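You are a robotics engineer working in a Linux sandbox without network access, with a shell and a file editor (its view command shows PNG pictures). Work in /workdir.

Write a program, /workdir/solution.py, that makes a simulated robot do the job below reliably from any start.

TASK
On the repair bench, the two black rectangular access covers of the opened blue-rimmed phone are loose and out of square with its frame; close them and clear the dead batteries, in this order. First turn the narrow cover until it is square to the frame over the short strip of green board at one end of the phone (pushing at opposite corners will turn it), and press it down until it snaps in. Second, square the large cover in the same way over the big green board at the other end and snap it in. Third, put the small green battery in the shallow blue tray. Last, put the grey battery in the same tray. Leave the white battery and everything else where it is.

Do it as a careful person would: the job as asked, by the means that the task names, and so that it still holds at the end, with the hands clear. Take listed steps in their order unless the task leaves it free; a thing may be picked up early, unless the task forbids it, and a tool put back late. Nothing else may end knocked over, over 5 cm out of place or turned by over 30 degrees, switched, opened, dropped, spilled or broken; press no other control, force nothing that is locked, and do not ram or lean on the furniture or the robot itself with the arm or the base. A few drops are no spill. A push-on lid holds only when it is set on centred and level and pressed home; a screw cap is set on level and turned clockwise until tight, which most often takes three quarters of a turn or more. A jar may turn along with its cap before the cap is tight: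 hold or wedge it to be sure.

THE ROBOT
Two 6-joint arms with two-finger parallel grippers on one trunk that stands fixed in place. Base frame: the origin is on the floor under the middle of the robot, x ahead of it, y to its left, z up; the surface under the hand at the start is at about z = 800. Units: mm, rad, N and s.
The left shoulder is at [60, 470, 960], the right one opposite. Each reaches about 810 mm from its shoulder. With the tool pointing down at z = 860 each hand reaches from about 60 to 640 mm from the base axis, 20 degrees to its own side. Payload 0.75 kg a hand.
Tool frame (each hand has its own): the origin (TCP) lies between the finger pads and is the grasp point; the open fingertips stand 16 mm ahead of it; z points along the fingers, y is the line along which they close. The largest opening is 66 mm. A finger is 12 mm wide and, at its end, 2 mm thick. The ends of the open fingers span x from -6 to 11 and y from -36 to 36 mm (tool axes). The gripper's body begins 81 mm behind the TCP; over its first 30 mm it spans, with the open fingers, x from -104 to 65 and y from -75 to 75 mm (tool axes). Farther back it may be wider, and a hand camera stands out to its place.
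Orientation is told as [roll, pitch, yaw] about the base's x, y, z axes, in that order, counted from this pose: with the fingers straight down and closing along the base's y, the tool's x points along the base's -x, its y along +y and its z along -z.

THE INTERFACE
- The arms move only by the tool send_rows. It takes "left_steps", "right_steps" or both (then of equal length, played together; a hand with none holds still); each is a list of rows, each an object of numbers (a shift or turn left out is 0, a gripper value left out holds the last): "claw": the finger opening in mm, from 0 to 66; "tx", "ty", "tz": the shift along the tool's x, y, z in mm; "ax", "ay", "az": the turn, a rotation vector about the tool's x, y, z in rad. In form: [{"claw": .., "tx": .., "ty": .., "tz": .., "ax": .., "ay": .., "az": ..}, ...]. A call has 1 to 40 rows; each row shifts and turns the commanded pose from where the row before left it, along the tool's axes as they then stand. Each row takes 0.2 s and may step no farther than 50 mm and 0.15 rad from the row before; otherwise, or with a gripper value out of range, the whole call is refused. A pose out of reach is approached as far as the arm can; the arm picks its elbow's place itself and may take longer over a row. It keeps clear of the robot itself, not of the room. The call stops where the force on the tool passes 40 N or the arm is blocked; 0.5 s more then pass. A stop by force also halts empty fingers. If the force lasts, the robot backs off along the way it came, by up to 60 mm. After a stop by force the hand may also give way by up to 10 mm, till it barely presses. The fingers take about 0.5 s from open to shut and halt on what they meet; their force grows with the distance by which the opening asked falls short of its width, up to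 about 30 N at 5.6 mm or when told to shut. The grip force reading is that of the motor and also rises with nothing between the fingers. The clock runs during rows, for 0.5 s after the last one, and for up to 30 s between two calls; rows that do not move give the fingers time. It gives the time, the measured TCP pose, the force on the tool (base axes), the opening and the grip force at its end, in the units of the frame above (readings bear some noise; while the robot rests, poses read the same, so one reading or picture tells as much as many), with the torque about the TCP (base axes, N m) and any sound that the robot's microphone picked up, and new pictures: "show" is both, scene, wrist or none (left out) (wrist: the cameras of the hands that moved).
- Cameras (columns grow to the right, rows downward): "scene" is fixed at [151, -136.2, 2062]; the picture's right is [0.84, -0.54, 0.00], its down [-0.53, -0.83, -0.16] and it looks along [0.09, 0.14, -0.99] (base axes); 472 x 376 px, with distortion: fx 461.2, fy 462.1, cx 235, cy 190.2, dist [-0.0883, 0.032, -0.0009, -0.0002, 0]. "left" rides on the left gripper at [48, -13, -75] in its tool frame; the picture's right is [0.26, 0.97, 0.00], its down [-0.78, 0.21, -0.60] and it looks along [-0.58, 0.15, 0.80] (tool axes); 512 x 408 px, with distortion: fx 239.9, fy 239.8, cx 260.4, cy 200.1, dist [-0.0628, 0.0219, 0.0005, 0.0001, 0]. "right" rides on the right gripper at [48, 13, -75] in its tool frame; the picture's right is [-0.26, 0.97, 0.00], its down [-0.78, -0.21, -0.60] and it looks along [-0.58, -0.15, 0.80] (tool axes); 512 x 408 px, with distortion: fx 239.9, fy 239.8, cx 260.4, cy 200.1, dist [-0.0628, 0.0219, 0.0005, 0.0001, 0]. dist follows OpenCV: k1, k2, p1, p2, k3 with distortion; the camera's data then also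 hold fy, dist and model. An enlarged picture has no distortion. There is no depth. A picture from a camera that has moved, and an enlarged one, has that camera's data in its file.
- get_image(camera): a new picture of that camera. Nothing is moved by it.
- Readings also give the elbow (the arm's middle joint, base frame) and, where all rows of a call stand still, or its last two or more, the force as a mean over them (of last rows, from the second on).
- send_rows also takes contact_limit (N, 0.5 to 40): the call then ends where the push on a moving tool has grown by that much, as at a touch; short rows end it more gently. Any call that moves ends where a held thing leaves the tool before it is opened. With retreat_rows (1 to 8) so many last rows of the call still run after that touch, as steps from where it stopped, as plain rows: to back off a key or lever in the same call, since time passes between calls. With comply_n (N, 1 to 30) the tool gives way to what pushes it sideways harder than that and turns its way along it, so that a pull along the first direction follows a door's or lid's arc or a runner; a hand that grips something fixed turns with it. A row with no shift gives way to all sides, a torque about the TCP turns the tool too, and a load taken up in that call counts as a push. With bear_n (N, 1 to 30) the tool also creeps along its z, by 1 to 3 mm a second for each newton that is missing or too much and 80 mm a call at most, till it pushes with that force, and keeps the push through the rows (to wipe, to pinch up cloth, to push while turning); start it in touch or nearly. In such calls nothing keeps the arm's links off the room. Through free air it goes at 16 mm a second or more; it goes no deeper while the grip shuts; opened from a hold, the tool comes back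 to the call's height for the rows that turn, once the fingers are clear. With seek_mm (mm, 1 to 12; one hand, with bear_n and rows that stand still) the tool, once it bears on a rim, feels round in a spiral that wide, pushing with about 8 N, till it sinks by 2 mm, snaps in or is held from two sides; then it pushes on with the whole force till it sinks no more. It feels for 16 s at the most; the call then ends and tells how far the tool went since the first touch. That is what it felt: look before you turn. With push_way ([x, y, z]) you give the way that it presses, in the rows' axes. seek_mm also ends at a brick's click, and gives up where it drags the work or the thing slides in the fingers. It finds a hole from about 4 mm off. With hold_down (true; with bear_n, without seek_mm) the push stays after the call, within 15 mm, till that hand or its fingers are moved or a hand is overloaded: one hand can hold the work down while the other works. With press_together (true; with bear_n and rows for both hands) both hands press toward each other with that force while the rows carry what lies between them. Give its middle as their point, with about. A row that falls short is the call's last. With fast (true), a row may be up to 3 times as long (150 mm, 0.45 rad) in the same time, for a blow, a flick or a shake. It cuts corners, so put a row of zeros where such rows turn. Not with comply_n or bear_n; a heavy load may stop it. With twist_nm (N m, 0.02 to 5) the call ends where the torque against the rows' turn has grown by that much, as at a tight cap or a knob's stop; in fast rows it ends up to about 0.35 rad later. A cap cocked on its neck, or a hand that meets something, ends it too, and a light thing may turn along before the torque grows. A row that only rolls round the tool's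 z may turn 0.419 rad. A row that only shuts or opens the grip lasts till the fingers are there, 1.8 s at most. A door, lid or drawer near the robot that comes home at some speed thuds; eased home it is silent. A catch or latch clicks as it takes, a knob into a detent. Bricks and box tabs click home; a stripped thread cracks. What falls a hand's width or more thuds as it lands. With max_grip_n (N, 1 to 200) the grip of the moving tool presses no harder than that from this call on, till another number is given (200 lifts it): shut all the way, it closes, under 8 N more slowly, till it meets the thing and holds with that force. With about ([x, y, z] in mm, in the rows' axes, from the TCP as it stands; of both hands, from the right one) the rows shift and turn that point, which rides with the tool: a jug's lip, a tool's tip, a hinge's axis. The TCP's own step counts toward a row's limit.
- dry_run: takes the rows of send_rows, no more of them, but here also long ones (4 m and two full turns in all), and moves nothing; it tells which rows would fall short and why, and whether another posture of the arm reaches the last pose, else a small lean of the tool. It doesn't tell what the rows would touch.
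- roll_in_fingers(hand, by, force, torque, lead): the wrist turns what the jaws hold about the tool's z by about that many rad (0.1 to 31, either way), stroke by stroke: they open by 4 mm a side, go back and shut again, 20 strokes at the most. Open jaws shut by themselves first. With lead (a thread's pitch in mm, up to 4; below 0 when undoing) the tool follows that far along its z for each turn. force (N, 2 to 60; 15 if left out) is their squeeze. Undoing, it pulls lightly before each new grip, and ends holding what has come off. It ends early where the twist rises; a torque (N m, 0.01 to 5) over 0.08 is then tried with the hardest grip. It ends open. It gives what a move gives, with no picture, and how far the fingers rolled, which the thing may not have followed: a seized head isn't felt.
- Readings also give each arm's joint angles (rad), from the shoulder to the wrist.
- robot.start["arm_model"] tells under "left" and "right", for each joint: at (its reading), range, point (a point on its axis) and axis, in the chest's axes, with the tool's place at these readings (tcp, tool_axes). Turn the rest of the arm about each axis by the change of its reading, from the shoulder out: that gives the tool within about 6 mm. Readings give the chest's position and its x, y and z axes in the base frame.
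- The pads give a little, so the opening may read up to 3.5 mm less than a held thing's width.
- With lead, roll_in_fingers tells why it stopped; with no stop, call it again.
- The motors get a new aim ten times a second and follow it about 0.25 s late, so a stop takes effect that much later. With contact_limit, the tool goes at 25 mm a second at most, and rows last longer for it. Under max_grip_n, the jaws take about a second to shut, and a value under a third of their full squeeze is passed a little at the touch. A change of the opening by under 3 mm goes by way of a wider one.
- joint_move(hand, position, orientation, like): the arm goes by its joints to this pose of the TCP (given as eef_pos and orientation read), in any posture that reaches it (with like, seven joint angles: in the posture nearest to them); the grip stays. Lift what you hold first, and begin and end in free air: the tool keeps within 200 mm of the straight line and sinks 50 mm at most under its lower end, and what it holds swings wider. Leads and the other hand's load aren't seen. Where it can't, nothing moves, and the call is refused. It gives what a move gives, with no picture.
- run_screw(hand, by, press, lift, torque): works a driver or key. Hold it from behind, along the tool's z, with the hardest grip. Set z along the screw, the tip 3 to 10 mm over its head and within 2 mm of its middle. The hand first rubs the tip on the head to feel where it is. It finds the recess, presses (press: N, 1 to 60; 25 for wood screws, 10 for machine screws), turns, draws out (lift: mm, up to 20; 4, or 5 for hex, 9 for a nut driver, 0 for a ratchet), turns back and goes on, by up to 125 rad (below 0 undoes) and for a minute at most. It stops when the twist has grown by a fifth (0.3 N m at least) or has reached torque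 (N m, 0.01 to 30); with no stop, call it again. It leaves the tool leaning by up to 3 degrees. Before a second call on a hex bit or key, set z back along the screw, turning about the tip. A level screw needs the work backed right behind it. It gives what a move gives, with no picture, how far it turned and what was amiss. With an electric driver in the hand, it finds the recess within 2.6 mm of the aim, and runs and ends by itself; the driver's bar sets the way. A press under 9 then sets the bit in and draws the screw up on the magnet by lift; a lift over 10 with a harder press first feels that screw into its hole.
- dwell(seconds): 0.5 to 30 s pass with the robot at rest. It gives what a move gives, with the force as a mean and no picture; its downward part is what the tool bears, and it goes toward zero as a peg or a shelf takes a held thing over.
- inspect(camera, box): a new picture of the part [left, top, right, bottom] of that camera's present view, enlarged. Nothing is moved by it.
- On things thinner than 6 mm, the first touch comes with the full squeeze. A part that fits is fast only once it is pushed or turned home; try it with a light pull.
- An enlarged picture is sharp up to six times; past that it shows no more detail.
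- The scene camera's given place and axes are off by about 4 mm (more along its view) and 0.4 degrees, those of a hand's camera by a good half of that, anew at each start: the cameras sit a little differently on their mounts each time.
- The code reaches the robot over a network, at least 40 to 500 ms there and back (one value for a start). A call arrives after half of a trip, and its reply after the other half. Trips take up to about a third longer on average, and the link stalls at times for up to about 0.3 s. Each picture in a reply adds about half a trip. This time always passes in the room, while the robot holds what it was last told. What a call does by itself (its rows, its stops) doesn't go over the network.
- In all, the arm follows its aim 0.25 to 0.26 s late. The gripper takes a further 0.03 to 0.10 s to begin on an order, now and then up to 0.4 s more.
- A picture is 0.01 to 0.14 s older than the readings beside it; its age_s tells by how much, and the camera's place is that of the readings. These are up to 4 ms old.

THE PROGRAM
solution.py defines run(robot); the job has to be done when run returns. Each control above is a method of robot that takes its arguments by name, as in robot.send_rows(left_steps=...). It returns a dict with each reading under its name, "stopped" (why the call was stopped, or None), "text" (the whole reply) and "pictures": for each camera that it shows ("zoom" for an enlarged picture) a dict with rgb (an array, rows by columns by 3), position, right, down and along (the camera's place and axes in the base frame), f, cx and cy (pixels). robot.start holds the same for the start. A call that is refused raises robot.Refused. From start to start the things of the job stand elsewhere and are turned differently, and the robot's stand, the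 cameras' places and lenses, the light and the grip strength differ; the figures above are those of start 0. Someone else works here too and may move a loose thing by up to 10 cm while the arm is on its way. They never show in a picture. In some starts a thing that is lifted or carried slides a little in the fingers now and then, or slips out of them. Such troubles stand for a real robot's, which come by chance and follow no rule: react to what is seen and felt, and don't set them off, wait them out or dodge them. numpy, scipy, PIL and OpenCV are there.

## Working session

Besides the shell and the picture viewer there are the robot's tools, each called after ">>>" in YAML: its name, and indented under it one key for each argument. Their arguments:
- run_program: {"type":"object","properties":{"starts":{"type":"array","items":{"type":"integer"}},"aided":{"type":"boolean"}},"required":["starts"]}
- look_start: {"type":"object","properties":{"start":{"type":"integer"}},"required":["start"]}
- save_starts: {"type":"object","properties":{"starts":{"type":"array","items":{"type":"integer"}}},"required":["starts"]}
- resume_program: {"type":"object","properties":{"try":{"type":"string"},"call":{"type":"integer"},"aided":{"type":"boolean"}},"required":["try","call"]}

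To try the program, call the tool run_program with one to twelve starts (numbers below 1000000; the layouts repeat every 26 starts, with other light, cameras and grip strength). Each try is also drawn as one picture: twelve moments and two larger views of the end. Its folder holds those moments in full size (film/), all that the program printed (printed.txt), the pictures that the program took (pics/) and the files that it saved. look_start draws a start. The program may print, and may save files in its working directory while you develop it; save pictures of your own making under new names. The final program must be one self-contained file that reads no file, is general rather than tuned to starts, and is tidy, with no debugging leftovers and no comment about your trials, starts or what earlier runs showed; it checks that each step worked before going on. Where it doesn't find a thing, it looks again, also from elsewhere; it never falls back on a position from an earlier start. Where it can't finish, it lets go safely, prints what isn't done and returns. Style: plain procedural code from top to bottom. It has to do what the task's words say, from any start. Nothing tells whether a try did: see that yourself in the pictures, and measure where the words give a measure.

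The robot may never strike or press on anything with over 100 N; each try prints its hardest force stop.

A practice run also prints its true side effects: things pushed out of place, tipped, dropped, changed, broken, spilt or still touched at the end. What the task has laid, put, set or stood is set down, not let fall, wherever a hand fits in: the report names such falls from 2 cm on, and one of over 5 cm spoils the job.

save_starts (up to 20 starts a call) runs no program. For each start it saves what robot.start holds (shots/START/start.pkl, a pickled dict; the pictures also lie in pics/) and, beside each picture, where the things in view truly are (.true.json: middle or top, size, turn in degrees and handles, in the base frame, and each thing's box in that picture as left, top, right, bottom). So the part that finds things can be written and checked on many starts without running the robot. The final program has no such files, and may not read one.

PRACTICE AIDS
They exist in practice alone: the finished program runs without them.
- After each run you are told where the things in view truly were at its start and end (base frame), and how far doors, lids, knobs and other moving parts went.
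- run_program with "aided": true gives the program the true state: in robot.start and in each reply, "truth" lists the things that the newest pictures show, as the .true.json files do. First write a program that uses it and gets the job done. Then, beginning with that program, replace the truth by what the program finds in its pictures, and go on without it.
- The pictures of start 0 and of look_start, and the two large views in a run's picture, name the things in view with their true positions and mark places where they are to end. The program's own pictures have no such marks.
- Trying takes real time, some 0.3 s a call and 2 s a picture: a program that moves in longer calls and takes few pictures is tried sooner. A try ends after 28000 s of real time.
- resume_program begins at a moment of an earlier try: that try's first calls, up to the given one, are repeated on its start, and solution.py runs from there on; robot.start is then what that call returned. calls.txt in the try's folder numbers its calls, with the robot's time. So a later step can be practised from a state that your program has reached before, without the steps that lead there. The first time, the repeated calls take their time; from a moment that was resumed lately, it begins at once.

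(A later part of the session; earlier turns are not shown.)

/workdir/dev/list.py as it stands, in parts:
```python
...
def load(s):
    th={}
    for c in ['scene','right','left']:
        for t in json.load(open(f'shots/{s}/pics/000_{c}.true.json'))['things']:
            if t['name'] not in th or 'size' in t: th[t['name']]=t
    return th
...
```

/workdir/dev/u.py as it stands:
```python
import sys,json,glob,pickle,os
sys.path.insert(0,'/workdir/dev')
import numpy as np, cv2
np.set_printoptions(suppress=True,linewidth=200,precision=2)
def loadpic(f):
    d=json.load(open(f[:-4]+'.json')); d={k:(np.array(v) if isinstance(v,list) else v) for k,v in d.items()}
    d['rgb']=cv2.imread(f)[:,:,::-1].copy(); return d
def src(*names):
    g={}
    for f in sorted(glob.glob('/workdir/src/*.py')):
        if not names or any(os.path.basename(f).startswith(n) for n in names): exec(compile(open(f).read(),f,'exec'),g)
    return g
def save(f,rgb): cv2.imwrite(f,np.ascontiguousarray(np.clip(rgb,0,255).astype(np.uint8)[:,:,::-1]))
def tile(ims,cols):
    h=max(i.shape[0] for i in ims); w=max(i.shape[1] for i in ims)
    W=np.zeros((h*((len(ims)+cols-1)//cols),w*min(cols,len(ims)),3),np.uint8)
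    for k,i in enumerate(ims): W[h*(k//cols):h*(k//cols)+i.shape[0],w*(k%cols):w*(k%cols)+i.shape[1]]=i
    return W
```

```bash
cd /workdir && cat dev/t8.py; cat dev/rp.py | head -40; python3 dev/t7.py 2>&1 | head -30
```

```text
from rp import *
for k,rows in pickle.load(open('dev/DR.pkl','rb')):
    e=[];f=[]
    for R in rows:
        c=np.eye(4)
        for w in R: c=c@frame(w[:3],turn(w[3:]))
        v=turn_of(c[:3,:3])*1000; e.append(v-v.round()); f.append(c[:3,3]-c[:3,3].round(1))
    print(k[:3].round(2),np.mean(e,0).round(2),np.std(e,0).round(2),'|',k[3:].round(2),np.mean(f,0).round(3))
# replay helper: rebuild the views of a run
from u import *
import time
globals().update(src())
def sh(p): return None if p is None else np.r_[p[:3,3],np.degrees(Rotation.from_matrix(p[:3,:3]).as_euler('xyz'))].round(1)
def rundir(s): return sorted(glob.glob(f'/workdir/runs/*_start{s}'))[-1] if '_' not in str(s) else f'/workdir/runs/{s}'
class Rb:
    def __init__(s,pic): s.pic=pic
    def get_image(s,camera): return {'pictures':{camera:s.pic}}
def state(s,n):
    d=rundir(s)
    for k,b in pickle.load(open(d+'/seen.pkl','rb')):
        if k==n:
            arm,th,name=pickle.loads(b); T=make_things(); arm.setdefault('seen at',np.full(6,9.0))
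            if int(os.path.basename(d)[:3])<=26: tp=arm['read']@arm['tip']; note_error(arm,frame(tp[:3,3]+arm['shift'],arm['spin']@tp[:3,:3]))
            pass
            for k in th: T[k].update(th[k])
            rec=pickle.load(open(d+'/rec.pkl','rb')); i=sum(r[0] in('get_image','inspect') for r in rec[:n])-1
            f=sorted((x for x in glob.glob(d+'/pics/*.png') if '/000_' not in x),key=lambda x:int(os.path.basename(x).split('_')[0])); arm['robot']=Rb(loadpic(f[i]))
            return arm,T,[t for t in T.values() if t['name']==name][0]
def calls(s): return [k for k,b in pickle.load(open(rundir(s)+'/seen.pkl','rb'))]
def draw(view,items,k=2,camera=None):
    pic=view['picture']; im=cv2.resize(pic['rgb'],None,fx=k,fy=k,interpolation=cv2.INTER_CUBIC)
    for t,pose in items:
        pts,px,n=edge_points(pic,inverse(view['pose'] if camera is None else camera)@pose,t['model']); vis=in_view(view,pts[None])[0]
        off,cl=np.where(t['model'][:,6]>0,*(edge_offsets(i,px,n,1.5) for i in shades(pic,t)))
        for p,v,o,c in zip(px,vis,off,cl):
            q=np.round((p+0.5)*k-0.5).astype(int)
            if 0<=q[0]<im.shape[1]-1 and 0<=q[1]<im.shape[0]-1: im[q[1]:q[1]+2,q[0]:q[0]+2]=(0,0,255) if not v else (0,255,0) if c>0.3 and abs(o)<1.05 else (255,0,0)
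    return im
if __name__=='__main__':
    ims=[]
    for a in sys.argv[1:]:
        s,n=a.split(':'); arm,T,t=state(s,int(n)); ok=see(arm,T,t); v=hand_view(arm)
        b=T[t['base']] if t['base'] and rides_on(t,T[t['base']]) else None
        im=draw(v,[(x,x['pose']) for x in (b,t) if x is not None and x['pose'] is not None],k=1.5)
        cv2.putText(im,a,(5,20),0,0.7,(255,255,0),2); ims.append(im[:480]); print(a,ok)
    save("dev/m.png",cv2.resize(tile(ims,2),None,fx=0.8,fy=0.8,interpolation=cv2.INTER_AREA))
343 18 drift [ 0.19 -0.05  0.22] [ 0.02 -0.08  0.06] last [-1.4 -5.7 -0.4] fwd [ 46. -18.   2.] back [-19.  23.   0.] net [ 0.17 -0.17  0.78]
357 17 drift [ 0.24 -0.42  0.05] [0.02 0.   0.09] last [ 2.3 -6.3 -0.8] fwd [ 46.   9. -14.] back [-29.  11.   9.] net [-0.06  0.12 -0.29]
378 18 drift [ 0.16 -0.06  0.08] [-0.04  0.    0.  ] last [-0.9 -5.7  0.3] fwd [ 47. -13.   7.] back [-21.  22.  -4.] net [-0.28  1.83  0.83]
387 33 drift [-0.37 -0.36  0.43] [-0.    0.01  0.  ] last [-2.6 -6.   1.9] fwd [ 42. -28.  10.] back [-15.  29. -10.] net [0.09 0.58 0.33]
387 22 drift [-0.33 -0.15  0.34] [ 0.01  0.01 -0.01] last [-2.4 -6.3  1.9] fwd [ 44. -24.  23.] back [-16.  28. -16.] net [-0.18  0.36  0.73]
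391 25 drift [-0.36 -0.1  -0.44] [ 0.01 -0.01  0.01] last [ 4.9 -3.3 -2.2] fwd [31. 38. -4.] back [-28. -11.   8.] net [0.  0.2 0.6]
401 17 drift [ 0.09  0.28 -0.01] [-0.01  0.02 -0.02] last [-5.4  2.8  0.4] fwd [-30. -40.   3.] back [28. 14. -2.] net [-0.94  1.65  1.24]
403 19 drift [-0.37 -0.07  0.02] [-0.03  0.04 -0.01] last [ 4.7 -3.4 -0.1] fwd [33. 36.  5.] back [-28. -10.  -2.] net [ 0.   -0.26  1.05]
406 35 drift [-0.2   0.3   0.18] [0.   0.01 0.03] last [-3.6  2.6 -0.8] fwd [-28. -32.   2.] back [23. 10.  1.] net [-0.06  0.17  0.63]
411 17 drift [-0.21  0.43  0.46] [-0.02 -0.02 -0.05] last [ 5.3 -0.7 -0.9] fwd [12. 44. -2.] back [-19. -20.   3.] net [ 0.06 -0.12  0.59]
413 41 drift [-0.37 -0.2   0.33] [0.01 0.01 0.  ] last [-2.6 -5.8  1.8] fwd [ 42. -29.  10.] back [-15.  29.  -9.] net [-0.05  0.41  1.  ]
413 41 drift [-0.26 -0.23  0.32] [ 0.   -0.   -0.03] last [-2.3 -6.4  2.1] fwd [ 43. -23.  29.] back [-15.  29. -20.] net [0.41 2.98 0.  ]
413 41 drift [-0.38 -0.18  0.29] [ 0.01 -0.   -0.02] last [-1.8 -7.   2.6] fwd [ 43. -17.  35.] back [-17.  26. -23.] net [-0.49  0.51  0.83]
413 29 drift [ 0.57 -2.49  1.66] [-0.3   0.13  0.94] last [-1.2 -6.8  4. ] fwd [ 47. -15.  26.] back [-20.  26. -23.] net [0.83 2.93 0.17]
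414 23 drift [ 0.04 -0.38  0.04] [-0.03  0.01 -0.  ] last [-0.3  5.  -0.4] fwd [-44.   2.   4.] back [ 23. -13.  -1.] net [0.17 0.48 1.17]
```

```bash
cd /workdir && W=170 dev/lg 413 | head -150
```

```text
tips right [3.4 2.6 15.9]
tips left [2 0.6 18.1]
== narrow cover 0 t 0
survey 3 (any phone 0.79/1/0.21) (any tray 1.00/1/0.01) (any green 1.00/1/0.21) (any grey 1.00/1/0.17) [([462.5, -135.7, -77.3]), ([369.5, -8.7, 20.9]), ([479.1, 203.7, 9
 5 r z860.3 (any phone 0.80/0.89/0.07) phone 0.80/0.89/0.07 narro 1.00/1/0.00 large 0.97/1/0.00 rel [0.8 17.3 0 -34.4] base [469.5 -144.1 -82.7]
plan right [0 0 180] [-66 0] [500 486]
 7 r z848.1 phone 1.00/0.76/0.11 narro 1.00/1/0.00 rel [0.9 17.2 0 -34.7] base [470.7 -145.3 -83.1]
 9 r z818.3 phone 0.98/0.69/0.12 narro 0.99/1/0.00 rel [0.9 17.1 0 -34.8] base [471.2 -146.4 -83.3]
 arrive x1 b [0.1 -0.1 0.2] [-0.2 0.5 -0.5] z804.1
 15 r H z822.0 phone 0.92/0.51/0.12 narro 0.98/1/0.00 rel [-4.8 2.1 19 -0.5 0.2 -0.1] base [468.6 -150.9 -83.2]
 arrive x2 b [-0 -0.4 0.2] [0.1 0.1 -0.4] z809.8
 18 r H z809.5 phone 0.96/0.43/0.11 narro 0.98/1/0.00 rel [-0.6 -0.3 6.4 -0.2 0 0.3] base [469.3 -151.7 -83.4]
 arrive x5 b [0.2 -0.3 -0.1] [-0.2 0.3 -0.6] z809.8
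 24 r H z810.3 phone 0.97/0.40/0.11 narro 0.98/1/0.00 rel [-0.4 0.1 7.3 -0.9 -1 0.4] base [469 -151.6 -83.4]
 29 r z850.9 phone 0.99/0.62/0.12 narro 1.00/1/0.00 rel [0.1 -0.2 0 0.5] base [468.6 -151 -83 ]
 31 r z818.0 phone 0.98/0.58/0.11 narro 0.99/1/0.00 rel [0.1 -0.2 0 0.6] base [469.4 -151.4 -83.4]
 press 6 32
 HEARD 33 snap
 36 r z861.5 phone 0.99/0.64/0.11 narro 1.00/1/0.00 rel [0.2 -0.1 0 0.5] base [468.4 -150.5 -82.9]
== large cover 36 t 82.6
 38 r z859.7 phone 0.92/0.29/0.05 large 0.78/0.92/0.00 rel [16.9 6.7 3.4 0 0 65.6] base [475.2 -134.5 -81.7]
plan right [0 0 0] [47.2 0 ] [587 583]
slide phone [-13.66 -11.04 0 ]
 40 r z860.7 phone 0.95/0.67/0.03 [467.3 -143.1 800 0 0 -82.2]
 46 r z862.4 phone 0.97/0.64/0.08 [464.7 -146.2 800 0 0 -82.7]
 48 r z860.4 phone 0.90/0.30/0.05 large 0.84/1/0.00 rel [16.7 6.4 3.4 0 0 65.5] base [469.9 -138.7 -81.9]
plan right [0 0 0] [47.2 0 ] [581 578]
 50 r z852.9 phone 0.96/0.30/0.06 large 0.93/1/0.00 rel [16.7 6.5 3.4 0 0 65.8] base [469.2 -138.1 -81.7]
 52 r z822.3 phone 1.00/0.26/0.10 large 0.80/1/0.00 rel [16.6 6.4 3.4 0 0 65.8] base [468.6 -138.6 -82 ]
 arrive x5 b [1 -0.5 1.6] [-0 -0.1 -1.3] z808.0
 62 r H z822.3 phone 1.00/0.18/0.25 large 0.90/1/0.00 rel [-6.2 -1.3 19.6 -0.9 0.2 -0.3] base [469 -143 -81.8]
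 arrive x6 b [0.5 -1.6 0.7] [-0 0.1 0.9] z809.8
 69 r H z810.7 phone 1.00/0.35/0.25 large 0.88/1/0.00 rel [-0 0.1 8.1 -0.3 0.4 1.1] base [469.2 -143 -82.1]
 arrive x6 b [0.5 -1.6 0.7] [0.8 0.1 1.6] z809.8
 76 r H z811.3 phone 0.99/0.35/0.25 large 0.88/1/0.00 rel [0.2 1 8.7 -0.2 0.4 0.5] base [468.9 -143 -82.1]
 arrive x6 b [0.3 -1.6 0.2] [0.2 -0.1 0.2] z809.8
 83 r H z809.9 phone 0.99/0.35/0.25 large 0.89/1/0.00 rel [0.5 0.1 7.3 -0.6 0.5 0.6] base [469 -142.7 -82.1]
 arrive x6 b [0.6 -1.3 0.8] [0.4 -0.4 0.4] z809.8
 90 r H z810.4 phone 0.99/0.35/0.25 large 0.88/1/0.00 rel [0.2 0.4 7.7 -0.6 0.4 0.9] base [469 -142.8 -82.1]
 arrive x6 b [0.6 -1.4 0.1] [-0.1 -0.3 0.2] z809.8
 97 r H z809.4 phone 0.99/0.41/0.25 large 0.88/1/0.00 rel [0.7 -0.9 6.7 -0.6 0 1 ] base [469.8 -142.6 -82.1]
 arrive x6 b [1 -1.5 1.3] [-0.3 0 -1.4] z809.8
 104 r H z808.4 phone 1.00/0.41/0.25 large 0.89/1/0.00 rel [-0.2 -1 5.8 -0.9 0.5 1.2] base [469.9 -142.6 -82.1]
 arrive x6 b [0.9 -1.3 0.4] [0.3 -0.5 0.8] z809.8
 111 r H z810.7 phone 1.00/0.36/0.25 large 0.89/1/0.00 rel [0.4 0.2 8.1 -1.2 0.8 1.2] base [469.6 -142.7 -82.1]
 116 r z850.1 phone 1.00/0.58/0.07 large 0.74/1/0.00 rel [0.9 -0.8 0 1.1] base [469.5 -142.4 -81.7]
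 118 r z818.6 phone 0.95/0.56/0.06 large 0.99/1/0.00 rel [0.3 -0.4 2.2 0.6 -3.2 1.7] base [469.6 -142.6 -82 ]
 push home 118
 arrive x3 b [0.9 -0.9 0.2] [0 -0.4 0.3] z805.2
 127 r z851.9 phone 1.00/0.59/0.09 large 0.78/1/0.00 rel [0.8 -0.6 0 1 ] base [472.4 -142 -81.7]
 129 r z818.1 phone 0.94/0.57/0.07 large 1.00/1/0.00 rel [0.4 -0.3 2.1 0.6 -3.3 1.5] base [472.3 -142 -81.9]
 press 6 130
 press 12 131
 press 20 132
 136 r z861.0 phone 1.00/0.61/0.07 large 0.76/1/0.00 rel [0.7 -0.5 0 1.7] base [472.7 -142.4 -81.8]
!! SETBACK 136 the large cover has not snapped in
== large cover 136 t 308.9
 138 r z861.0 phone 1.00/0.66/0.15 large 0.93/1/0.00 rel [-0.2 0.2 0 1.6] base [466.3 -144.8 -81.9]
plan right [0 6.9 0 ] [47.2 0 ] [559 558]
 140 r z849.7 phone 1.00/0.58/0.10 large 0.78/1/0.00 rel [0.7 -0.6 0 1.4] base [472.7 -141.5 -81.8]
 142 r z818.3 phone 0.89/0.62/0.08 large 0.69/1/0.00 rel [0.8 -0.8 0 1 ] base [472.6 -141.3 -81.9]
 push home 142
 arrive x2 b [0.7 -0.4 -0.1] [0.3 -1.4 -0.3] z806.1
 150 r z850.7 phone 1.00/0.57/0.10 large 0.75/1/0.00 rel [0.7 -0.6 0 1 ] base [475.7 -140.7 -81.5]
 152 r z818.1 phone 0.92/0.63/0.08 large 0.74/1/0.00 rel [0.5 -0.2 0 0.9] base [475.3 -140.7 -81.7]
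 press 6 153
 press 12 154
 press 20 155
 159 r z860.4 phone 1.00/0.66/0.08 large 0.98/1/0.00 rel [0.4 -0.1 0 1.7] base [473.8 -141.2 -81.5]
!! SETBACK 159 the large cover has not snapped in
== large cover 159 t 370.4
 161 r z861.1 phone 1.00/0.65/0.19 large 0.95/1/0.00 rel [-0.1 0.1 0 1.8] base [467.8 -144.6 -81.8]
plan right [0 6.9 0 ] [47.2 0 ] [559 558]
 163 r z853.7 phone 1.00/0.59/0.08 large 0.85/1/0.00 rel [0.5 -0.4 0 1.5] base [474.1 -141.3 -81.7]
 165 r z822.1 phone 1.00/0.58/0.07 large 0.75/1/0.00 rel [0.6 -0.5 0 1 ] base [474.4 -140.9 -81.8]
 arrive x5 b [0.9 -1.2 0.1] [-0.9 0 0 ] z808.9
 move off 174 [1.8 2.4 9.7] z826
 176 r H z825.8 phone 0.99/0.34/0.25 large 1.00/1/0.00 rel [-0.1 1.4 18 0.1 -10.2 1 ] base [473.5 -140.8 -81.5]
 arrive x6 b [0.8 -1 0.9] [-0.5 -0.8 -0.6] z813.5
 183 r H z812.4 phone 0.98/0.45/0.25 large 0.92/1/0.00 rel [2.5 -2 4.6 -1 0.8 1.2] base [474.5 -139.1 -81.1]
 arrive x6 b [1.1 -1.1 0.7] [-0.2 -0.6 0.7] z813.5
 190 r H z814.2 phone 0.99/0.40/0.25 large 0.99/1/0.00 rel [1 0 6.4 -1.3 0.9 1.9] base [474.5 -138.9 -81 ]
 arrive x6 b [1.4 -0.9 2.1] [0.3 0.1 0.5] z813.5
 197 r H z814.5 phone 1.00/0.46/0.25 large 0.95/1/0.00 rel [1.1 0 6.7 -0.7 0.5 0.9] base [474.1 -138.2 -80.5]
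 arrive x6 b [1.5 -1.2 2.9] [-0.1 0.4 0.2] z813.5
 204 r H z813.7 phone 1.00/0.41/0.25 large 1.00/1/0.00 rel [2 -0.1 4.6 -1.5 -4.7 1.2] base [474.1 -137.4 -79.9]
 arrive x6 b [1.7 -1.4 1.6] [-0.4 0.2 -0.1] z814.9
 211 r H z814.5 phone 1.00/0.43/0.25 large 0.96/1/0.00 rel [3.2 -0.8 5.3 -1.5 1.2 0.4] base [474 -135.9 -79.1]
 arrive x6 b [1.2 -1.3 1.7] [0.9 0 0 ] z814.9
 218 r H z814.9 phone 1.00/0.37/0.25 large 0.90/1/0.00 rel [2 0.6 5.7 -1.3 1.1 1 ] base [473.9 -135.6 -79 ]
 arrive x6 b [1.2 -1.4 2.6] [-0.3 -0.2 -0.8] z814.9
 225 r H z814.1 phone 1.00/0.41/0.25 large 1.00/1/0.00 rel [2.7 -0.3 4.7 -1.5 -7.1 2.3] base [473.7 -135.2 -78.6]
!! SETBACK 225 the phone has moved under the large cover
 move off 226 [-3.9 5.3 2.8] z807
 move off 228 [-2.2 4.8 5.9] z825
== large cover 229 t 535.1
 231 r z860.7 phone 0.99/0.67/0.11 large 0.89/1/0.00 rel [0.5 -9.5 0 2.6] base [470.1 -137.6 -77 ]
plan right [0 20.6 0 ] [47.2 0 ] [549 555]
 233 r z851.1 phone 1.00/0.50/0.07 large 0.98/1/0.00 rel [1.4 -9.8 0 2.1] base [476.6 -131.6 -76.6]
 235 r z818.4 phone 0.96/0.57/0.25 large 0.80/1/0.00 rel [1.3 -9.9 0 2 ] base [476.5 -131.8 -76.7]
 arrive x5 b [2.1 -1.1 1.2] [-0.7 -0.5 0.5] z806.7
 move off 244 [0.2 1.8 5.6] z825
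 245 r H z830.2 phone 1.00/0.23/0.25 large 1.00/1/0.00 rel [0.2 1.4 25 0.5 -2.9 0.6] base [475.9 -130.1 -75.5]
 arrive x6 b [2.2 -1.5 1.8] [-0.4 0.4 -0.3] z811.9
 252 r H z811.4 phone 1.00/0.30/0.25 large 1.00/1/0.00 rel [-0.1 -1.1 6.3 -1.3 1.6 2.4] base [476.2 -129.5 -75.4]
 arrive x6 b [1.9 -1.6 1.9] [0.3 0.3 -0.5] z811.9
 259 r H z811.5 phone 1.00/0.30/0.25 large 1.00/1/0.00 rel [-0.2 0 6.4 -1.5 1.8 2.6] base [476.2 -129.5 -75.3]
 arrive x6 b [2.6 -1.4 3.4] [-0.5 -0.2 -1 ] z811.9
 266 r H z811.0 phone 1.00/0.32/0.25 large 1.00/1/0.00 rel [-0 -0.7 5.8 -1.8 1.7 2.9] base [476.2 -129.6 -75.3]
 arrive x6 b [3 -1.4 3 ] [-0.3 -0.1 -0.9] z811.9
 273 r H z810.9 phone 1.00/0.31/0.25 large 1.00/1/0.00 rel [0 -0.2 5.8 -1.8 1.6 3.1] base [476.3 -129.7 -75.3]
 arrive x6 b [3 -1.4 3 ] [0.3 0.4 1.6] z811.9
 280 r H z813.6 phone 1.00/0.29/0.25 large 1.00/1/0.00 rel [-0.4 0.3 8.5 -1.7 2 2.9] base [476.2 -129.5 -75.2]
 arrive x6 b [2.6 -1.5 2.8] [-0.6 0.3 -0.5] z811.9
 287 r H z811.4 phone 1.00/0.31/0.25 large 1.00/1/0.00 rel [-0.6 -0.9 6.2 -2 1.9 3.6] base [476.1 -129.5 -75.3]
 arrive x6 b [2.4 -1.8 2.6] [-0.2 0.2 -1.3] z811.9
 294 r H z810.6 phone 1.00/0.32/0.25 large 1.00/1/0.00 rel [-0.1 -0.2 5.5 -1.9 2 3.4] base [476.2 -129.5 -75.3]
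 move off 296 [-0.9 7.1 18.6] z829
 move off 298 [1.8 1.2 9.7] z852
 299 r z861.6 phone 1.00/0.66/0.07 large 0.82/1/0.00 rel [0.5 -2.4 0 3.8] base [478.1 -129.2 -74.8]
 move off 300 [1.6 3.2 16 ] z821
 301 r z836.6 phone 1.00/0.64/0.07 large 0.75/1/0.00 rel [0.6 -2.4 0 3.8] base [478.2 -128.9 -75 ]
!! SETBACK 301 the large cover does not lie in the frame
== large cover 302 t 706.8
 304 r z861.2 phone 1.00/0.67/0.15 large 0.99/1/0.00 rel [0.3 -1.9 3.9 1 0.2 3.9] base [472.5 -135.3 -75.7]
plan right [0 6.9 0 ] [47.2 0 ] [575 575]
 306 r z852.5 phone 1.00/0.57/0.11 large 0.99/1/0.00 rel [0 -2 3.6 0.9 -1 4.1] base [478.2 -130.1 -75.4]
 308 r z823.7 phone 0.99/0.55/0.25 large 1.00/1/0.00 rel [0 -2 3.6 0.9 -1 4.1] base [477.8 -130.1 -75.5]
 arrive x5 b [2.4 -1.8 2.6] [-1 -0.1 -3.1] z808.6
!! SETBACK 314 the fingers did not come down around the large cover
 move off 315 [0.8 0.5 5.6] z823
 move off 316 [-4.6 6.9 0.9] z860
== large cover 316 t 745.5
 318 r z861.3 phone 1.00/0.66/0.13 large 1.00/1/0.00 rel [0.6 -2.2 4.5 0.8 -0.3 3.8] base [470.7 -135.5 -75.5]
plan right [0 6.9 0 ] [47.2 0 ] [573 573]
 320 r z853.1 phone 1.00/0.57/0.07 large 0.99/1/0.00 rel [0 -2.3 3.7 1 -0.8 4.2] base [476.4 -130.4 -75.2]
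 322 r z822.7 phone 1.00/0.56/0.09 large 1.00/1/0.00 rel [-0 -2.2 3.7 0.8 -0.8 4.1] base [475.9 -131 -75.4]
 arrive x5 b [2.4 -1.8 2.6] [-1.2 0.3 -1.7] z808.7
 move off 330 [2.6 1.9 11 ] z822
 332 r H z821.5 phone 0.98/0.43/0.25 large 1.00/1/0.00 rel [1.8 5.4 18.4 3.9 -3.2 -1.2] base [470.6 -132.3 -69.5]
 arrive x6 b [2.4 -1.8 2.6] [-0.6 -0.9 -1.9] z810.9
 339 r H z809.0 phone 1.00/0.41/0.25 large 1.00/1/0.00 rel [1.4 -3 6 -1.6 2.2 3 ] base [471.7 -131.8 -68.9]
 arrive x6 b [2.3 -1.5 2.7] [0.8 -0.1 1.4] z810.9
 346 r H z812.2 phone 1.00/0.38/0.25 large 0.99/1/0.00 rel [0.4 -1.3 9.3 -1.3 2.4 2.9] base [473.5 -130.6 -68.5]
 arrive x6 b [2.3 -1.5 2.7] [0.7 -2.2 -2.6] z810.9
 353 r H z808.2 phone 1.00/0.43/0.25 large 0.87/1/0.00 rel [3.9 -4.4 5.3 -2 2.4 2.4] base [475.9 -129.1 -68.1]
 arrive x6 b [2.3 -1.5 2.7] [-3 -1.1 -9.6] z810.8
 360 r H z804.1 phone 0.90/0.60/0.25 large 1.00/1/0.00 rel [0.4 2.9 6.4 -1 0.8 4.5] base [470.1 -131.2 -68.1]
 arrive x6 b [2.3 -1.5 2.7] [3.2 -1 42.7] z811.2
 367 r H z853.6 phone 1.00/0.32/0.25 large 1.00/1/0.00 rel [5.1 8.1 51.1 2.3 5.5 4.8] base [465 -132.5 -66.9]
```

```bash
cd /workdir && python3 - <<'E'
import pickle,glob
rec=pickle.load(open('runs/039_start413/rec.pkl','rb'))
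for i,(n,k,rep) in enumerate(rec,1):
    if 'reach' in rep.get('text',''):
        print(i,n,[ (a,len(b)) for a,b in k.items()],rep['stopped'],rep['text'][:400].replace('\n',' | ')); print()
        if i>375: break
print(rec[70][2]['text'])
print(rec[70][2].keys())
n=0
for d in sorted(glob.glob('runs/0[23]*')):
    try: rec=pickle.load(open(d+'/rec.pkl','rb'))
    except: continue
    c=[i for i,(n,k,rep) in enumerate(rec,1) if 'reach' in rep.get('text','') or 'short' in rep.get('text','')]
    if c: print(d,c[:10])
E
```

```text
355 send_rows [('right_steps', 9)] None time_s: 841.8 | left_eef_pos: [339.4, 418.8, 1039.9] | left_orientation: [-0.009, -0.016, 0.002] | left_contact_force: [-0.2, 0.5, 0.4] | left_moment: [-0.01, 0.01, -0.02] | left_grip_width: 65.9 | left_grip_force: 0.1 | left_joint angles: [0.178, -0.255, 0.0, 1.913, 0.005, 1.468, 0.176] | left_elbow: [39.5, 470.6, 1262.0] | right_eef_pos: [522.5, -124.8, 843.9] | right_orientation: [-0.187, 0.351, -1.171] | right_cont

365 send_rows [('right_steps', 9)] None time_s: 865.7 | left_eef_pos: [339.4, 418.8, 1039.9] | left_orientation: [-0.009, -0.016, 0.002] | left_contact_force: [-0.4, 0.0, 0.6] | left_moment: [0.01, 0.02, -0.01] | left_grip_width: 65.9 | left_grip_force: 0.0 | left_joint angles: [0.178, -0.255, 0.0, 1.913, 0.005, 1.468, 0.176] | left_elbow: [39.5, 470.6, 1262.0] | right_eef_pos: [526.8, -124.7, 866.4] | right_orientation: [-0.163, 0.464, -1.156] | right_conta

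370 send_rows [('right_steps', 40)] None time_s: 876.7 | left_eef_pos: [339.4, 418.8, 1039.9] | left_orientation: [-0.009, -0.016, 0.002] | left_contact_force: [-0.5, 0.0, -0.2] | left_moment: [0.01, 0.0, 0.0] | left_grip_width: 65.9 | left_grip_force: 0.0 | left_joint angles: [0.178, -0.255, 0.0, 1.913, 0.005, 1.468, 0.176] | left_elbow: [39.5, 470.6, 1262.0] | right_eef_pos: [496.4, -135.3, 928.9] | right_orientation: [0.017, 0.654, -0.634] | right_contact_

373 send_rows [('right_steps', 40)] None time_s: 882.8 | left_eef_pos: [339.4, 418.8, 1039.9] | left_orientation: [-0.009, -0.016, 0.002] | left_contact_force: [0.2, 0.3, 0.7] | left_moment: [0.03, -0.02, 0.0] | left_grip_width: 65.9 | left_grip_force: 0.0 | left_joint angles: [0.178, -0.255, 0.0, 1.913, 0.005, 1.468, 0.176] | left_elbow: [39.5, 470.6, 1262.0] | right_eef_pos: [494.9, -69.1, 874.2] | right_orientation: [-0.393, 0.251, -2.661] | right_contact_

376 send_rows [('right_steps', 40)] None time_s: 890.4 | left_eef_pos: [339.4, 418.8, 1039.9] | left_orientation: [-0.009, -0.016, 0.002] | left_contact_force: [0.4, -0.4, -1.0] | left_moment: [0.01, 0.0, 0.02] | left_grip_width: 65.9 | left_grip_force: 0.1 | left_joint angles: [0.178, -0.255, 0.0, 1.913, 0.005, 1.468, 0.176] | left_elbow: [39.5, 470.6, 1262.0] | right_eef_pos: [484.8, -94.5, 838.2] | right_orientation: [-0.26, 0.015, -2.489] | right_contact_

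time_s: 161.8
left_eef_pos: [339.3, 418.9, 1039.8]
left_orientation: [-0.005, -0.014, 0.002]
left_contact_force: [1.2, 0.3, -0.4]
left_moment: [-0.03, -0.02, 0.04]
left_grip_width: 65.9
left_grip_force: 0.1
left_joint angles: [0.18, -0.253, 0.0, 1.911, 0.002, 1.471, 0.18]
left_elbow: [42.0, 474.4, 1264.1]
right_eef_pos: [515.6, -140.3, 826.8]
right_orientation: [-0.068, 0.042, -1.422]
right_contact_force: [5.0, 2.3, 4.4]
right_moment: [-0.15, 0.35, 0.03]
right_grip_width: 56.7
right_grip_force: 24.8
right_joint angles: [0.602, 0.941, 0.0, 0.843, 0.07, 1.401, 2.011]
right_elbow: [287.3, -310.1, 1089.8]
right joints allow a turn about the tool's z of: [1.047, -5.061]
chest position: [0.1, -0.0, 960.0]
chest axes: [[1.0, 0.0, 0.0], [0.0, 1.0, 0.0], [0.0, 0.0, 1.0]]
dict_keys(['stopped', 'text', 'time_s', 'left_eef_pos', 'left_orientation', 'left_contact_force', 'left_moment', 'left_grip_width', 'left_grip_force', 'left_joint angles', 'left_elbow', 'right_eef_pos', 'right_orientation', 'right_contact_force', 'right_moment', 'right_grip_width', 'right_grip_force', 'right_joint angles', 'right_elbow', "right joints allow a turn about the tool's z of", 'chest position', 'chest axes'])
runs/039_start413 [355, 365, 370, 373, 376, 378, 380, 382]
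```

```bash
cd /workdir && W=170 dev/lg 413 | tail -32; W=150 dev/lg 404 | tail -42
```

```text
 320 r z853.1 phone 1.00/0.57/0.07 large 0.99/1/0.00 rel [0 -2.3 3.7 1 -0.8 4.2] base [476.4 -130.4 -75.2]
 322 r z822.7 phone 1.00/0.56/0.09 large 1.00/1/0.00 rel [-0 -2.2 3.7 0.8 -0.8 4.1] base [475.9 -131 -75.4]
 arrive x5 b [2.4 -1.8 2.6] [-1.2 0.3 -1.7] z808.7
 move off 330 [2.6 1.9 11 ] z822
 332 r H z821.5 phone 0.98/0.43/0.25 large 1.00/1/0.00 rel [1.8 5.4 18.4 3.9 -3.2 -1.2] base [470.6 -132.3 -69.5]
 arrive x6 b [2.4 -1.8 2.6] [-0.6 -0.9 -1.9] z810.9
 339 r H z809.0 phone 1.00/0.41/0.25 large 1.00/1/0.00 rel [1.4 -3 6 -1.6 2.2 3 ] base [471.7 -131.8 -68.9]
 arrive x6 b [2.3 -1.5 2.7] [0.8 -0.1 1.4] z810.9
 346 r H z812.2 phone 1.00/0.38/0.25 large 0.99/1/0.00 rel [0.4 -1.3 9.3 -1.3 2.4 2.9] base [473.5 -130.6 -68.5]
 arrive x6 b [2.3 -1.5 2.7] [0.7 -2.2 -2.6] z810.9
 353 r H z808.2 phone 1.00/0.43/0.25 large 0.87/1/0.00 rel [3.9 -4.4 5.3 -2 2.4 2.4] base [475.9 -129.1 -68.1]
 arrive x6 b [2.3 -1.5 2.7] [-3 -1.1 -9.6] z810.8
 360 r H z804.1 phone 0.90/0.60/0.25 large 1.00/1/0.00 rel [0.4 2.9 6.4 -1 0.8 4.5] base [470.1 -131.2 -68.1]
 arrive x6 b [2.3 -1.5 2.7] [3.2 -1 42.7] z811.2
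 367 r H z853.6 phone 1.00/0.32/0.25 large 1.00/1/0.00 rel [5.1 8.1 51.1 2.3 5.5 4.8] base [465 -132.5 -66.9]
!! SETBACK 367 the phone has moved under the large cover
 move off 368 [-12.9 18.1 46.1] z807
== large cover 369 t 874.5
 move off 371 [4.6 -5.6 23.7] z860
 372 r z882.4 phone 1.00/0.65/0.07 large 0.99/0.95/0.00 rel [-18.7 2.7 3.4 0 0 13.4] base [465.8 -134.1 -66.6]
plan right [0 0 0] [47.2 0 ] [592 584]
slide phone [-17.68 -14.64 0 ]
 move off 374 [32.2 74.8 0.1] z860
 375 r z859.4 phone 1.00/0.39/0.06 [462.6 -135.6 800 0 0 -67.9]
 move off 377 [16.3 80.6 11.1] z823
 move off 379 [-23.8 60 2.2] z799
 move off 381 [36.5 112 28.3] z799
 move off 382 [5.4 -4.3 -52.8] z860
 383 r z807.2 phone 1.00/0.37/0.05 [460.1 -149.6 800 0 0 -70.6]
!! SETBACK 383 the right hand cannot reach [463 -61 843]
moves [0.5 5.6 2 ] [6.6 18 9.4]
END calls 383 t 910.5 cpu 62
 HEARD 104 snap
 107 r z860.5 phone 1.00/0.61/0.08 large 1.00/1/0.00 rel [-0.4 -0.2 0 -0.2] base [341.1 -116.3 -48.1]
== green battery 107 t 278.1
 110 l z858.1 green 1.00/0.90/0.06 [264.4 15.6 800 0 0 -95.3]
plan left [0 0 180] [38.5 -90 ] [502 474]
 112 l z862.5 tray 0.92/0.52/0.01 [407.5 129.3 800 0 0 20.1]
 114 l z843.7 green 1.00/1/0.09 [264.9 15.9 800 0 0 -95.5]
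 116 l z814.1 green 1.00/1/0.08 [265.3 15.9 800 0 0 -95.3]
 arrive x2 b [0 0 0] [0.5 1 2.7] z799.0
 123 l H z825.2 tray 1.00/0.24/0.06 green 0.90/0.87/0.12 rel [-2.2 38.8 23.7 0.1 0.3 -88.8] base [408.6 129.5 19.9]
 arrive x2 b [0.2 -0.8 0.1] [-0.3 0.1 -0.2] z810.9
 126 l H z810.7 tray 1.00/0.38/0.06 green 1.00/0.86/0.12 rel [-0 38.2 9.1 0 0.5 -90.1] base [408.5 129.9 20.2]
 131 l z862.6 tray 1.00/0.51/0.04 green 0.91/1/0.10 rel [-0.1 38.5 3.7 0 0 -89.9] base [407.3 130.1 19.9]
== grey battery 131 t 334.3
 133 l z858.4 grey 1.00/0.91/0.05 [247.3 114.1 800 0 0 54.8]
plan left [0 0 -90] [-22 90] [408 512]
 135 l z861.7 tray 1.00/0.66/0.03 [408 130.8 800 0 0 19.8]
 137 l z844.9 grey 1.00/1/0.03 [248.3 113.8 800 0 0 54.6]
 139 l z813.3 grey 0.96/1/0.04 [248.4 113.4 800 0 0 54.8]
 arrive x2 b [0.2 -0.8 0.1] [1 0 2.6] z799.0
!! SETBACK 145 the left hand row 12 (left hand): the held thing left the tool
 move off 147 [0.3 -2.3 17.6] z833
 recover 148
 arrive x1 b [0.2 -0.8 0.1] [-0.7 -2.3 16.1] z860.7
 arrive x1 b [0.5 -0.9 0.3] [-0.9 0.2 -0.5] z876.8
== grey battery 150 t 387.8
 152 l z862.5 (any tray 0.78/0.60/0.02) tray 0.78/0.60/0.02 grey 0.96/0.92/0.03 rel [-31.1 -14.1 10.8 6.7 2.9 73.8] base [408.9 130.4 19.7]
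plan left [0 0 -90] [-22 90] [496 515]
 154 l z861.9 tray 1.00/0.60/0.03 [408.2 130.8 800 0 0 19.8]
 156 l z858.3 tray 0.99/0.64/0.03 grey 0.96/1/0.02 rel [-31.3 -14.4 10.9 7.6 2.6 73.8] base [409.6 129.6 19.7]
 158 l z826.4 tray 0.99/0.61/0.06 grey 0.96/1/0.03 rel [-31.2 -14.3 10.3 7.1 2.6 73.8] base [409.5 129.7 19.9]
 arrive x4 b [0.2 -0.8 0.1] [0.4 -0.4 2.5] z809.3
 167 l H z825.3 tray 1.00/0.58/0.03 grey 0.92/0.89/0.05 rel [2 -21.5 24.2 -0.2 -3.3 89 ] base [409.4 130.2 19.9]
 arrive x1 b [0.1 -0.7 -0.3] [0.4 -0.3 1.4] z810.5
 169 l H z811.9 tray 1.00/0.51/0.07 grey 0.84/0.89/0.03 rel [-0.4 -22 10.8 0.2 0 89.4] base [409.8 130.3 20 ]
 move off 170 [0.9 -0.8 6 ] z806
 174 l z863.3 tray 0.97/0.79/0.02 grey 0.87/1/0.03 rel [-1 -22.8 7.7 4.1 1.5 88.7] base [410.1 130.3 19.7]
!! SETBACK 174 the grey battery does not lie in the tray
== grey battery 174 t 440.4
 176 l z861.7 tray 0.97/0.52/0.04 grey 0.95/1/0.03 rel [-0.5 -23.8 3.7 0 0 89.6] base [409.6 130.4 19.5]
moves [0.1 0.4 1.3] [1 1.1 2.8]
END calls 177 t 450.5 cpu 48
```

```bash
cd /workdir && python3 - <<'E'
import pickle,glob
rec=pickle.load(open('runs/039_start413/rec.pkl','rb'))
for i in (355,365,370):
    print([l for l in rec[i-1][2]['text'].split('\n') if 'reach' in l or 'short' in l],[k for k in rec[i-1][2].keys() if not k.startswith(('left','right_','chest'))])
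rec=pickle.load(open('runs/039_start404/rec.pkl','rb'))
for i in range(166,175):
    n,k,r=rec[i-1]; print(i,n,len(k.get('left_steps',[])),r.get('left_eef_pos'),r.get('left_contact_force'),r.get('left_grip_width'),r.get('heard'))
E
python3 dev/rp.py 404:169 404:174 404:176; cat runs/039_start404/*.txt | tail -5; ls runs/039_start404
```

```text
['right hand out of reach, approached as far as the arm can: row 4 (row 4: joint 2 at its end (1 is at the shoulder); short by 17.0 mm and 0.035 rad)'] ['stopped', 'text', 'time_s', 'right hand out of reach, approached as far as the arm can', "right joints allow a turn about the tool's z of"]
['right hand out of reach, approached as far as the arm can: row 2 (row 2: joint 2 at its end (1 is at the shoulder); short by 11.0 mm and 0.017 rad)'] ['stopped', 'text', 'time_s', 'right hand out of reach, approached as far as the arm can', "right joints allow a turn about the tool's z of"]
['right hand out of reach, approached as far as the arm can: row 6 (row 6: the arm is stretched; short by 21.0 mm and 0.07 rad)'] ['stopped', 'text', 'time_s', 'right hand out of reach, approached as far as the arm can', "right joints allow a turn about the tool's z of"]
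166 send_rows 5 [420.7, 111.6, 841.8] [-13.7, 12.8, -0.9] 60.2 None
167 get_image 0 None None None None
168 send_rows 9 [419.1, 111.1, 828.6] [0.2, -0.1, 6.5] 60.2 None
169 get_image 0 None None None None
170 send_rows 4 [419.9, 110.4, 828.5] [3.5, -2.7, 13.6] 60.2 None
171 send_rows 4 [420.9, 108.7, 829.2] [8.7, -7.5, 14.3] 65.9 None
172 send_rows 4 [421.6, 109.5, 849.3] [0.0, 2.0, -7.8] 66.0 None
173 send_rows 2 [420.7, 109.2, 879.7] [-0.2, 0.6, -7.8] 66.0 None
174 get_image 0 None None None None
404:169 True
404:174 True
404:176 True
Setback: the right hand stopped in row 6 (right hand): the held thing left the tool.
Setback: the large cover has not snapped in.
Setback: the left hand stopped in row 12 (left hand): the held thing left the tool.
Setback: the grey battery does not lie in the tray.
All done.
calls.txt
film
film.png
log.txt
pics
printed.txt
rec.pkl
seen.pkl
solution.py
```

View /workdir/dev/m.png

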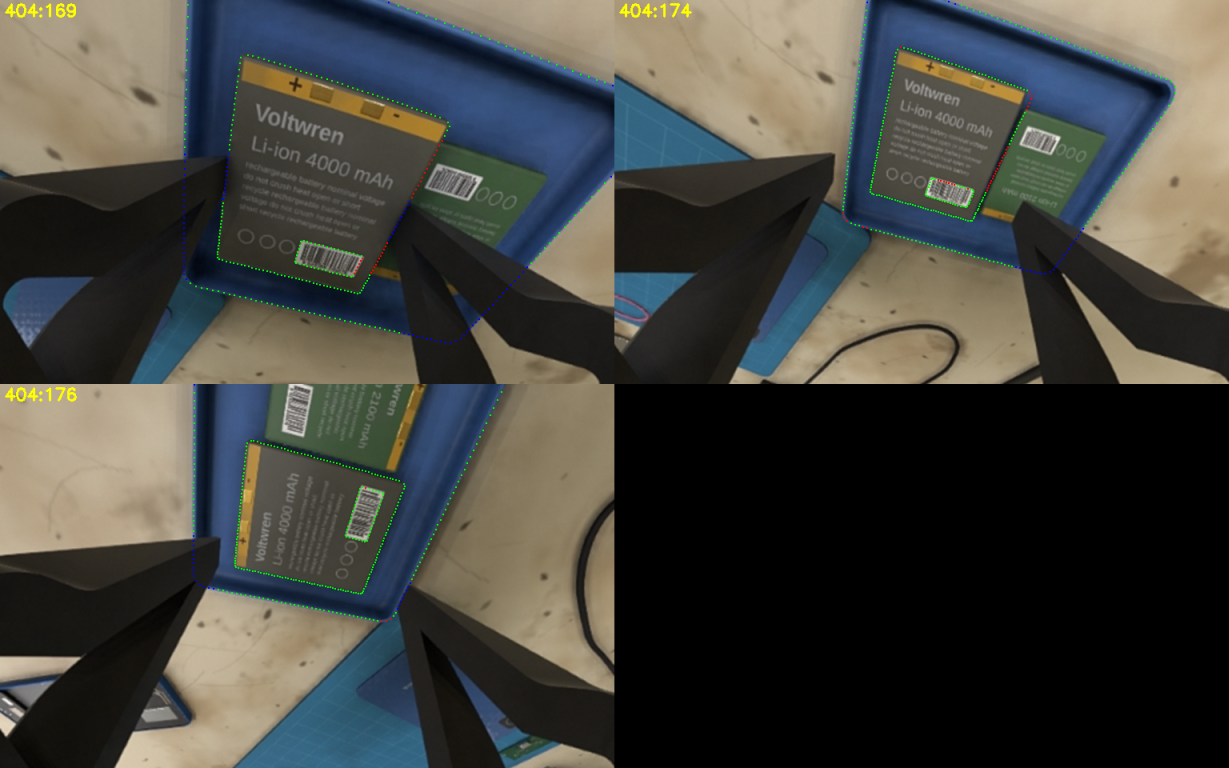

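```bash
cd /workdir && python3 - <<'E'
import pickle,glob,numpy as np
rec=pickle.load(open('runs/039_start413/rec.pkl','rb'))
for i in (354,355,356,365,373,376,378,380,382):
    r=rec[i-1][2]; print(i,r.get('right_joint angles'),[l[55:] for l in r['text'].split('\n') if 'reach' in l])
s=pickle.load(open(glob.glob('shots/*/start.pkl')[0],'rb'))
print(s['arm_model']['right']['range'])
E
```

```text
354 [0.529, 1.234, 0.0, 0.291, 0.34, 1.759, 1.73] []
355 [0.517, 1.225, 0.0, 0.269, 0.375, 1.785, 1.709] ['an: row 4 (row 4: joint 2 at its end (1 is at the shoulder); short by 17.0 mm and 0.035 rad)']
356 [0.515, 1.196, 0.0, 0.367, 0.372, 1.73, 1.684] []
365 [0.48, 1.206, 0.0, 0.262, 0.483, 1.796, 1.677] ['an: row 2 (row 2: joint 2 at its end (1 is at the shoulder); short by 11.0 mm and 0.017 rad)']
373 [0.628, 0.731, 0.0, 1.147, 0.422, 0.998, 3.054] ['an: row 16 (row 16: joint 6 at its end (1 is at the shoulder); short by 4.0 mm and 0.122 rad)']
376 [0.634, 0.892, 0.0, 0.918, 0.269, 1.33, 3.056] ['an: row 10 (row 10: joint 6 at its end (1 is at the shoulder); short by 2.0 mm and 0.087 rad)']
378 [0.67, 0.944, 0.0, 0.85, 0.243, 1.37, 3.056] ['an: row 6 (row 6: joint 6 at its end (1 is at the shoulder); short by 1.0 mm and 0.07 rad)']
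380 [0.73, 0.972, 0.0, 0.731, 0.143, 1.382, 3.051] ['an: row 13 (row 13: joint 6 at its end (1 is at the shoulder); short by 4.0 mm and 0.087 rad)']
382 [0.747, 0.949, 0.0, 0.834, 0.131, 1.354, 3.053] ['an: row 4 (row 4: joint 6 at its end (1 is at the shoulder); short by 4.0 mm and 0.122 rad)']
[[-3.05433, 3.05433], [-1.81514, 1.22173], [0.0, 0.0], [0.03491, 3.10669], [-3.05433, 3.05433], [-1.8326, 2.19911], [-3.05433, 3.05433]]
```

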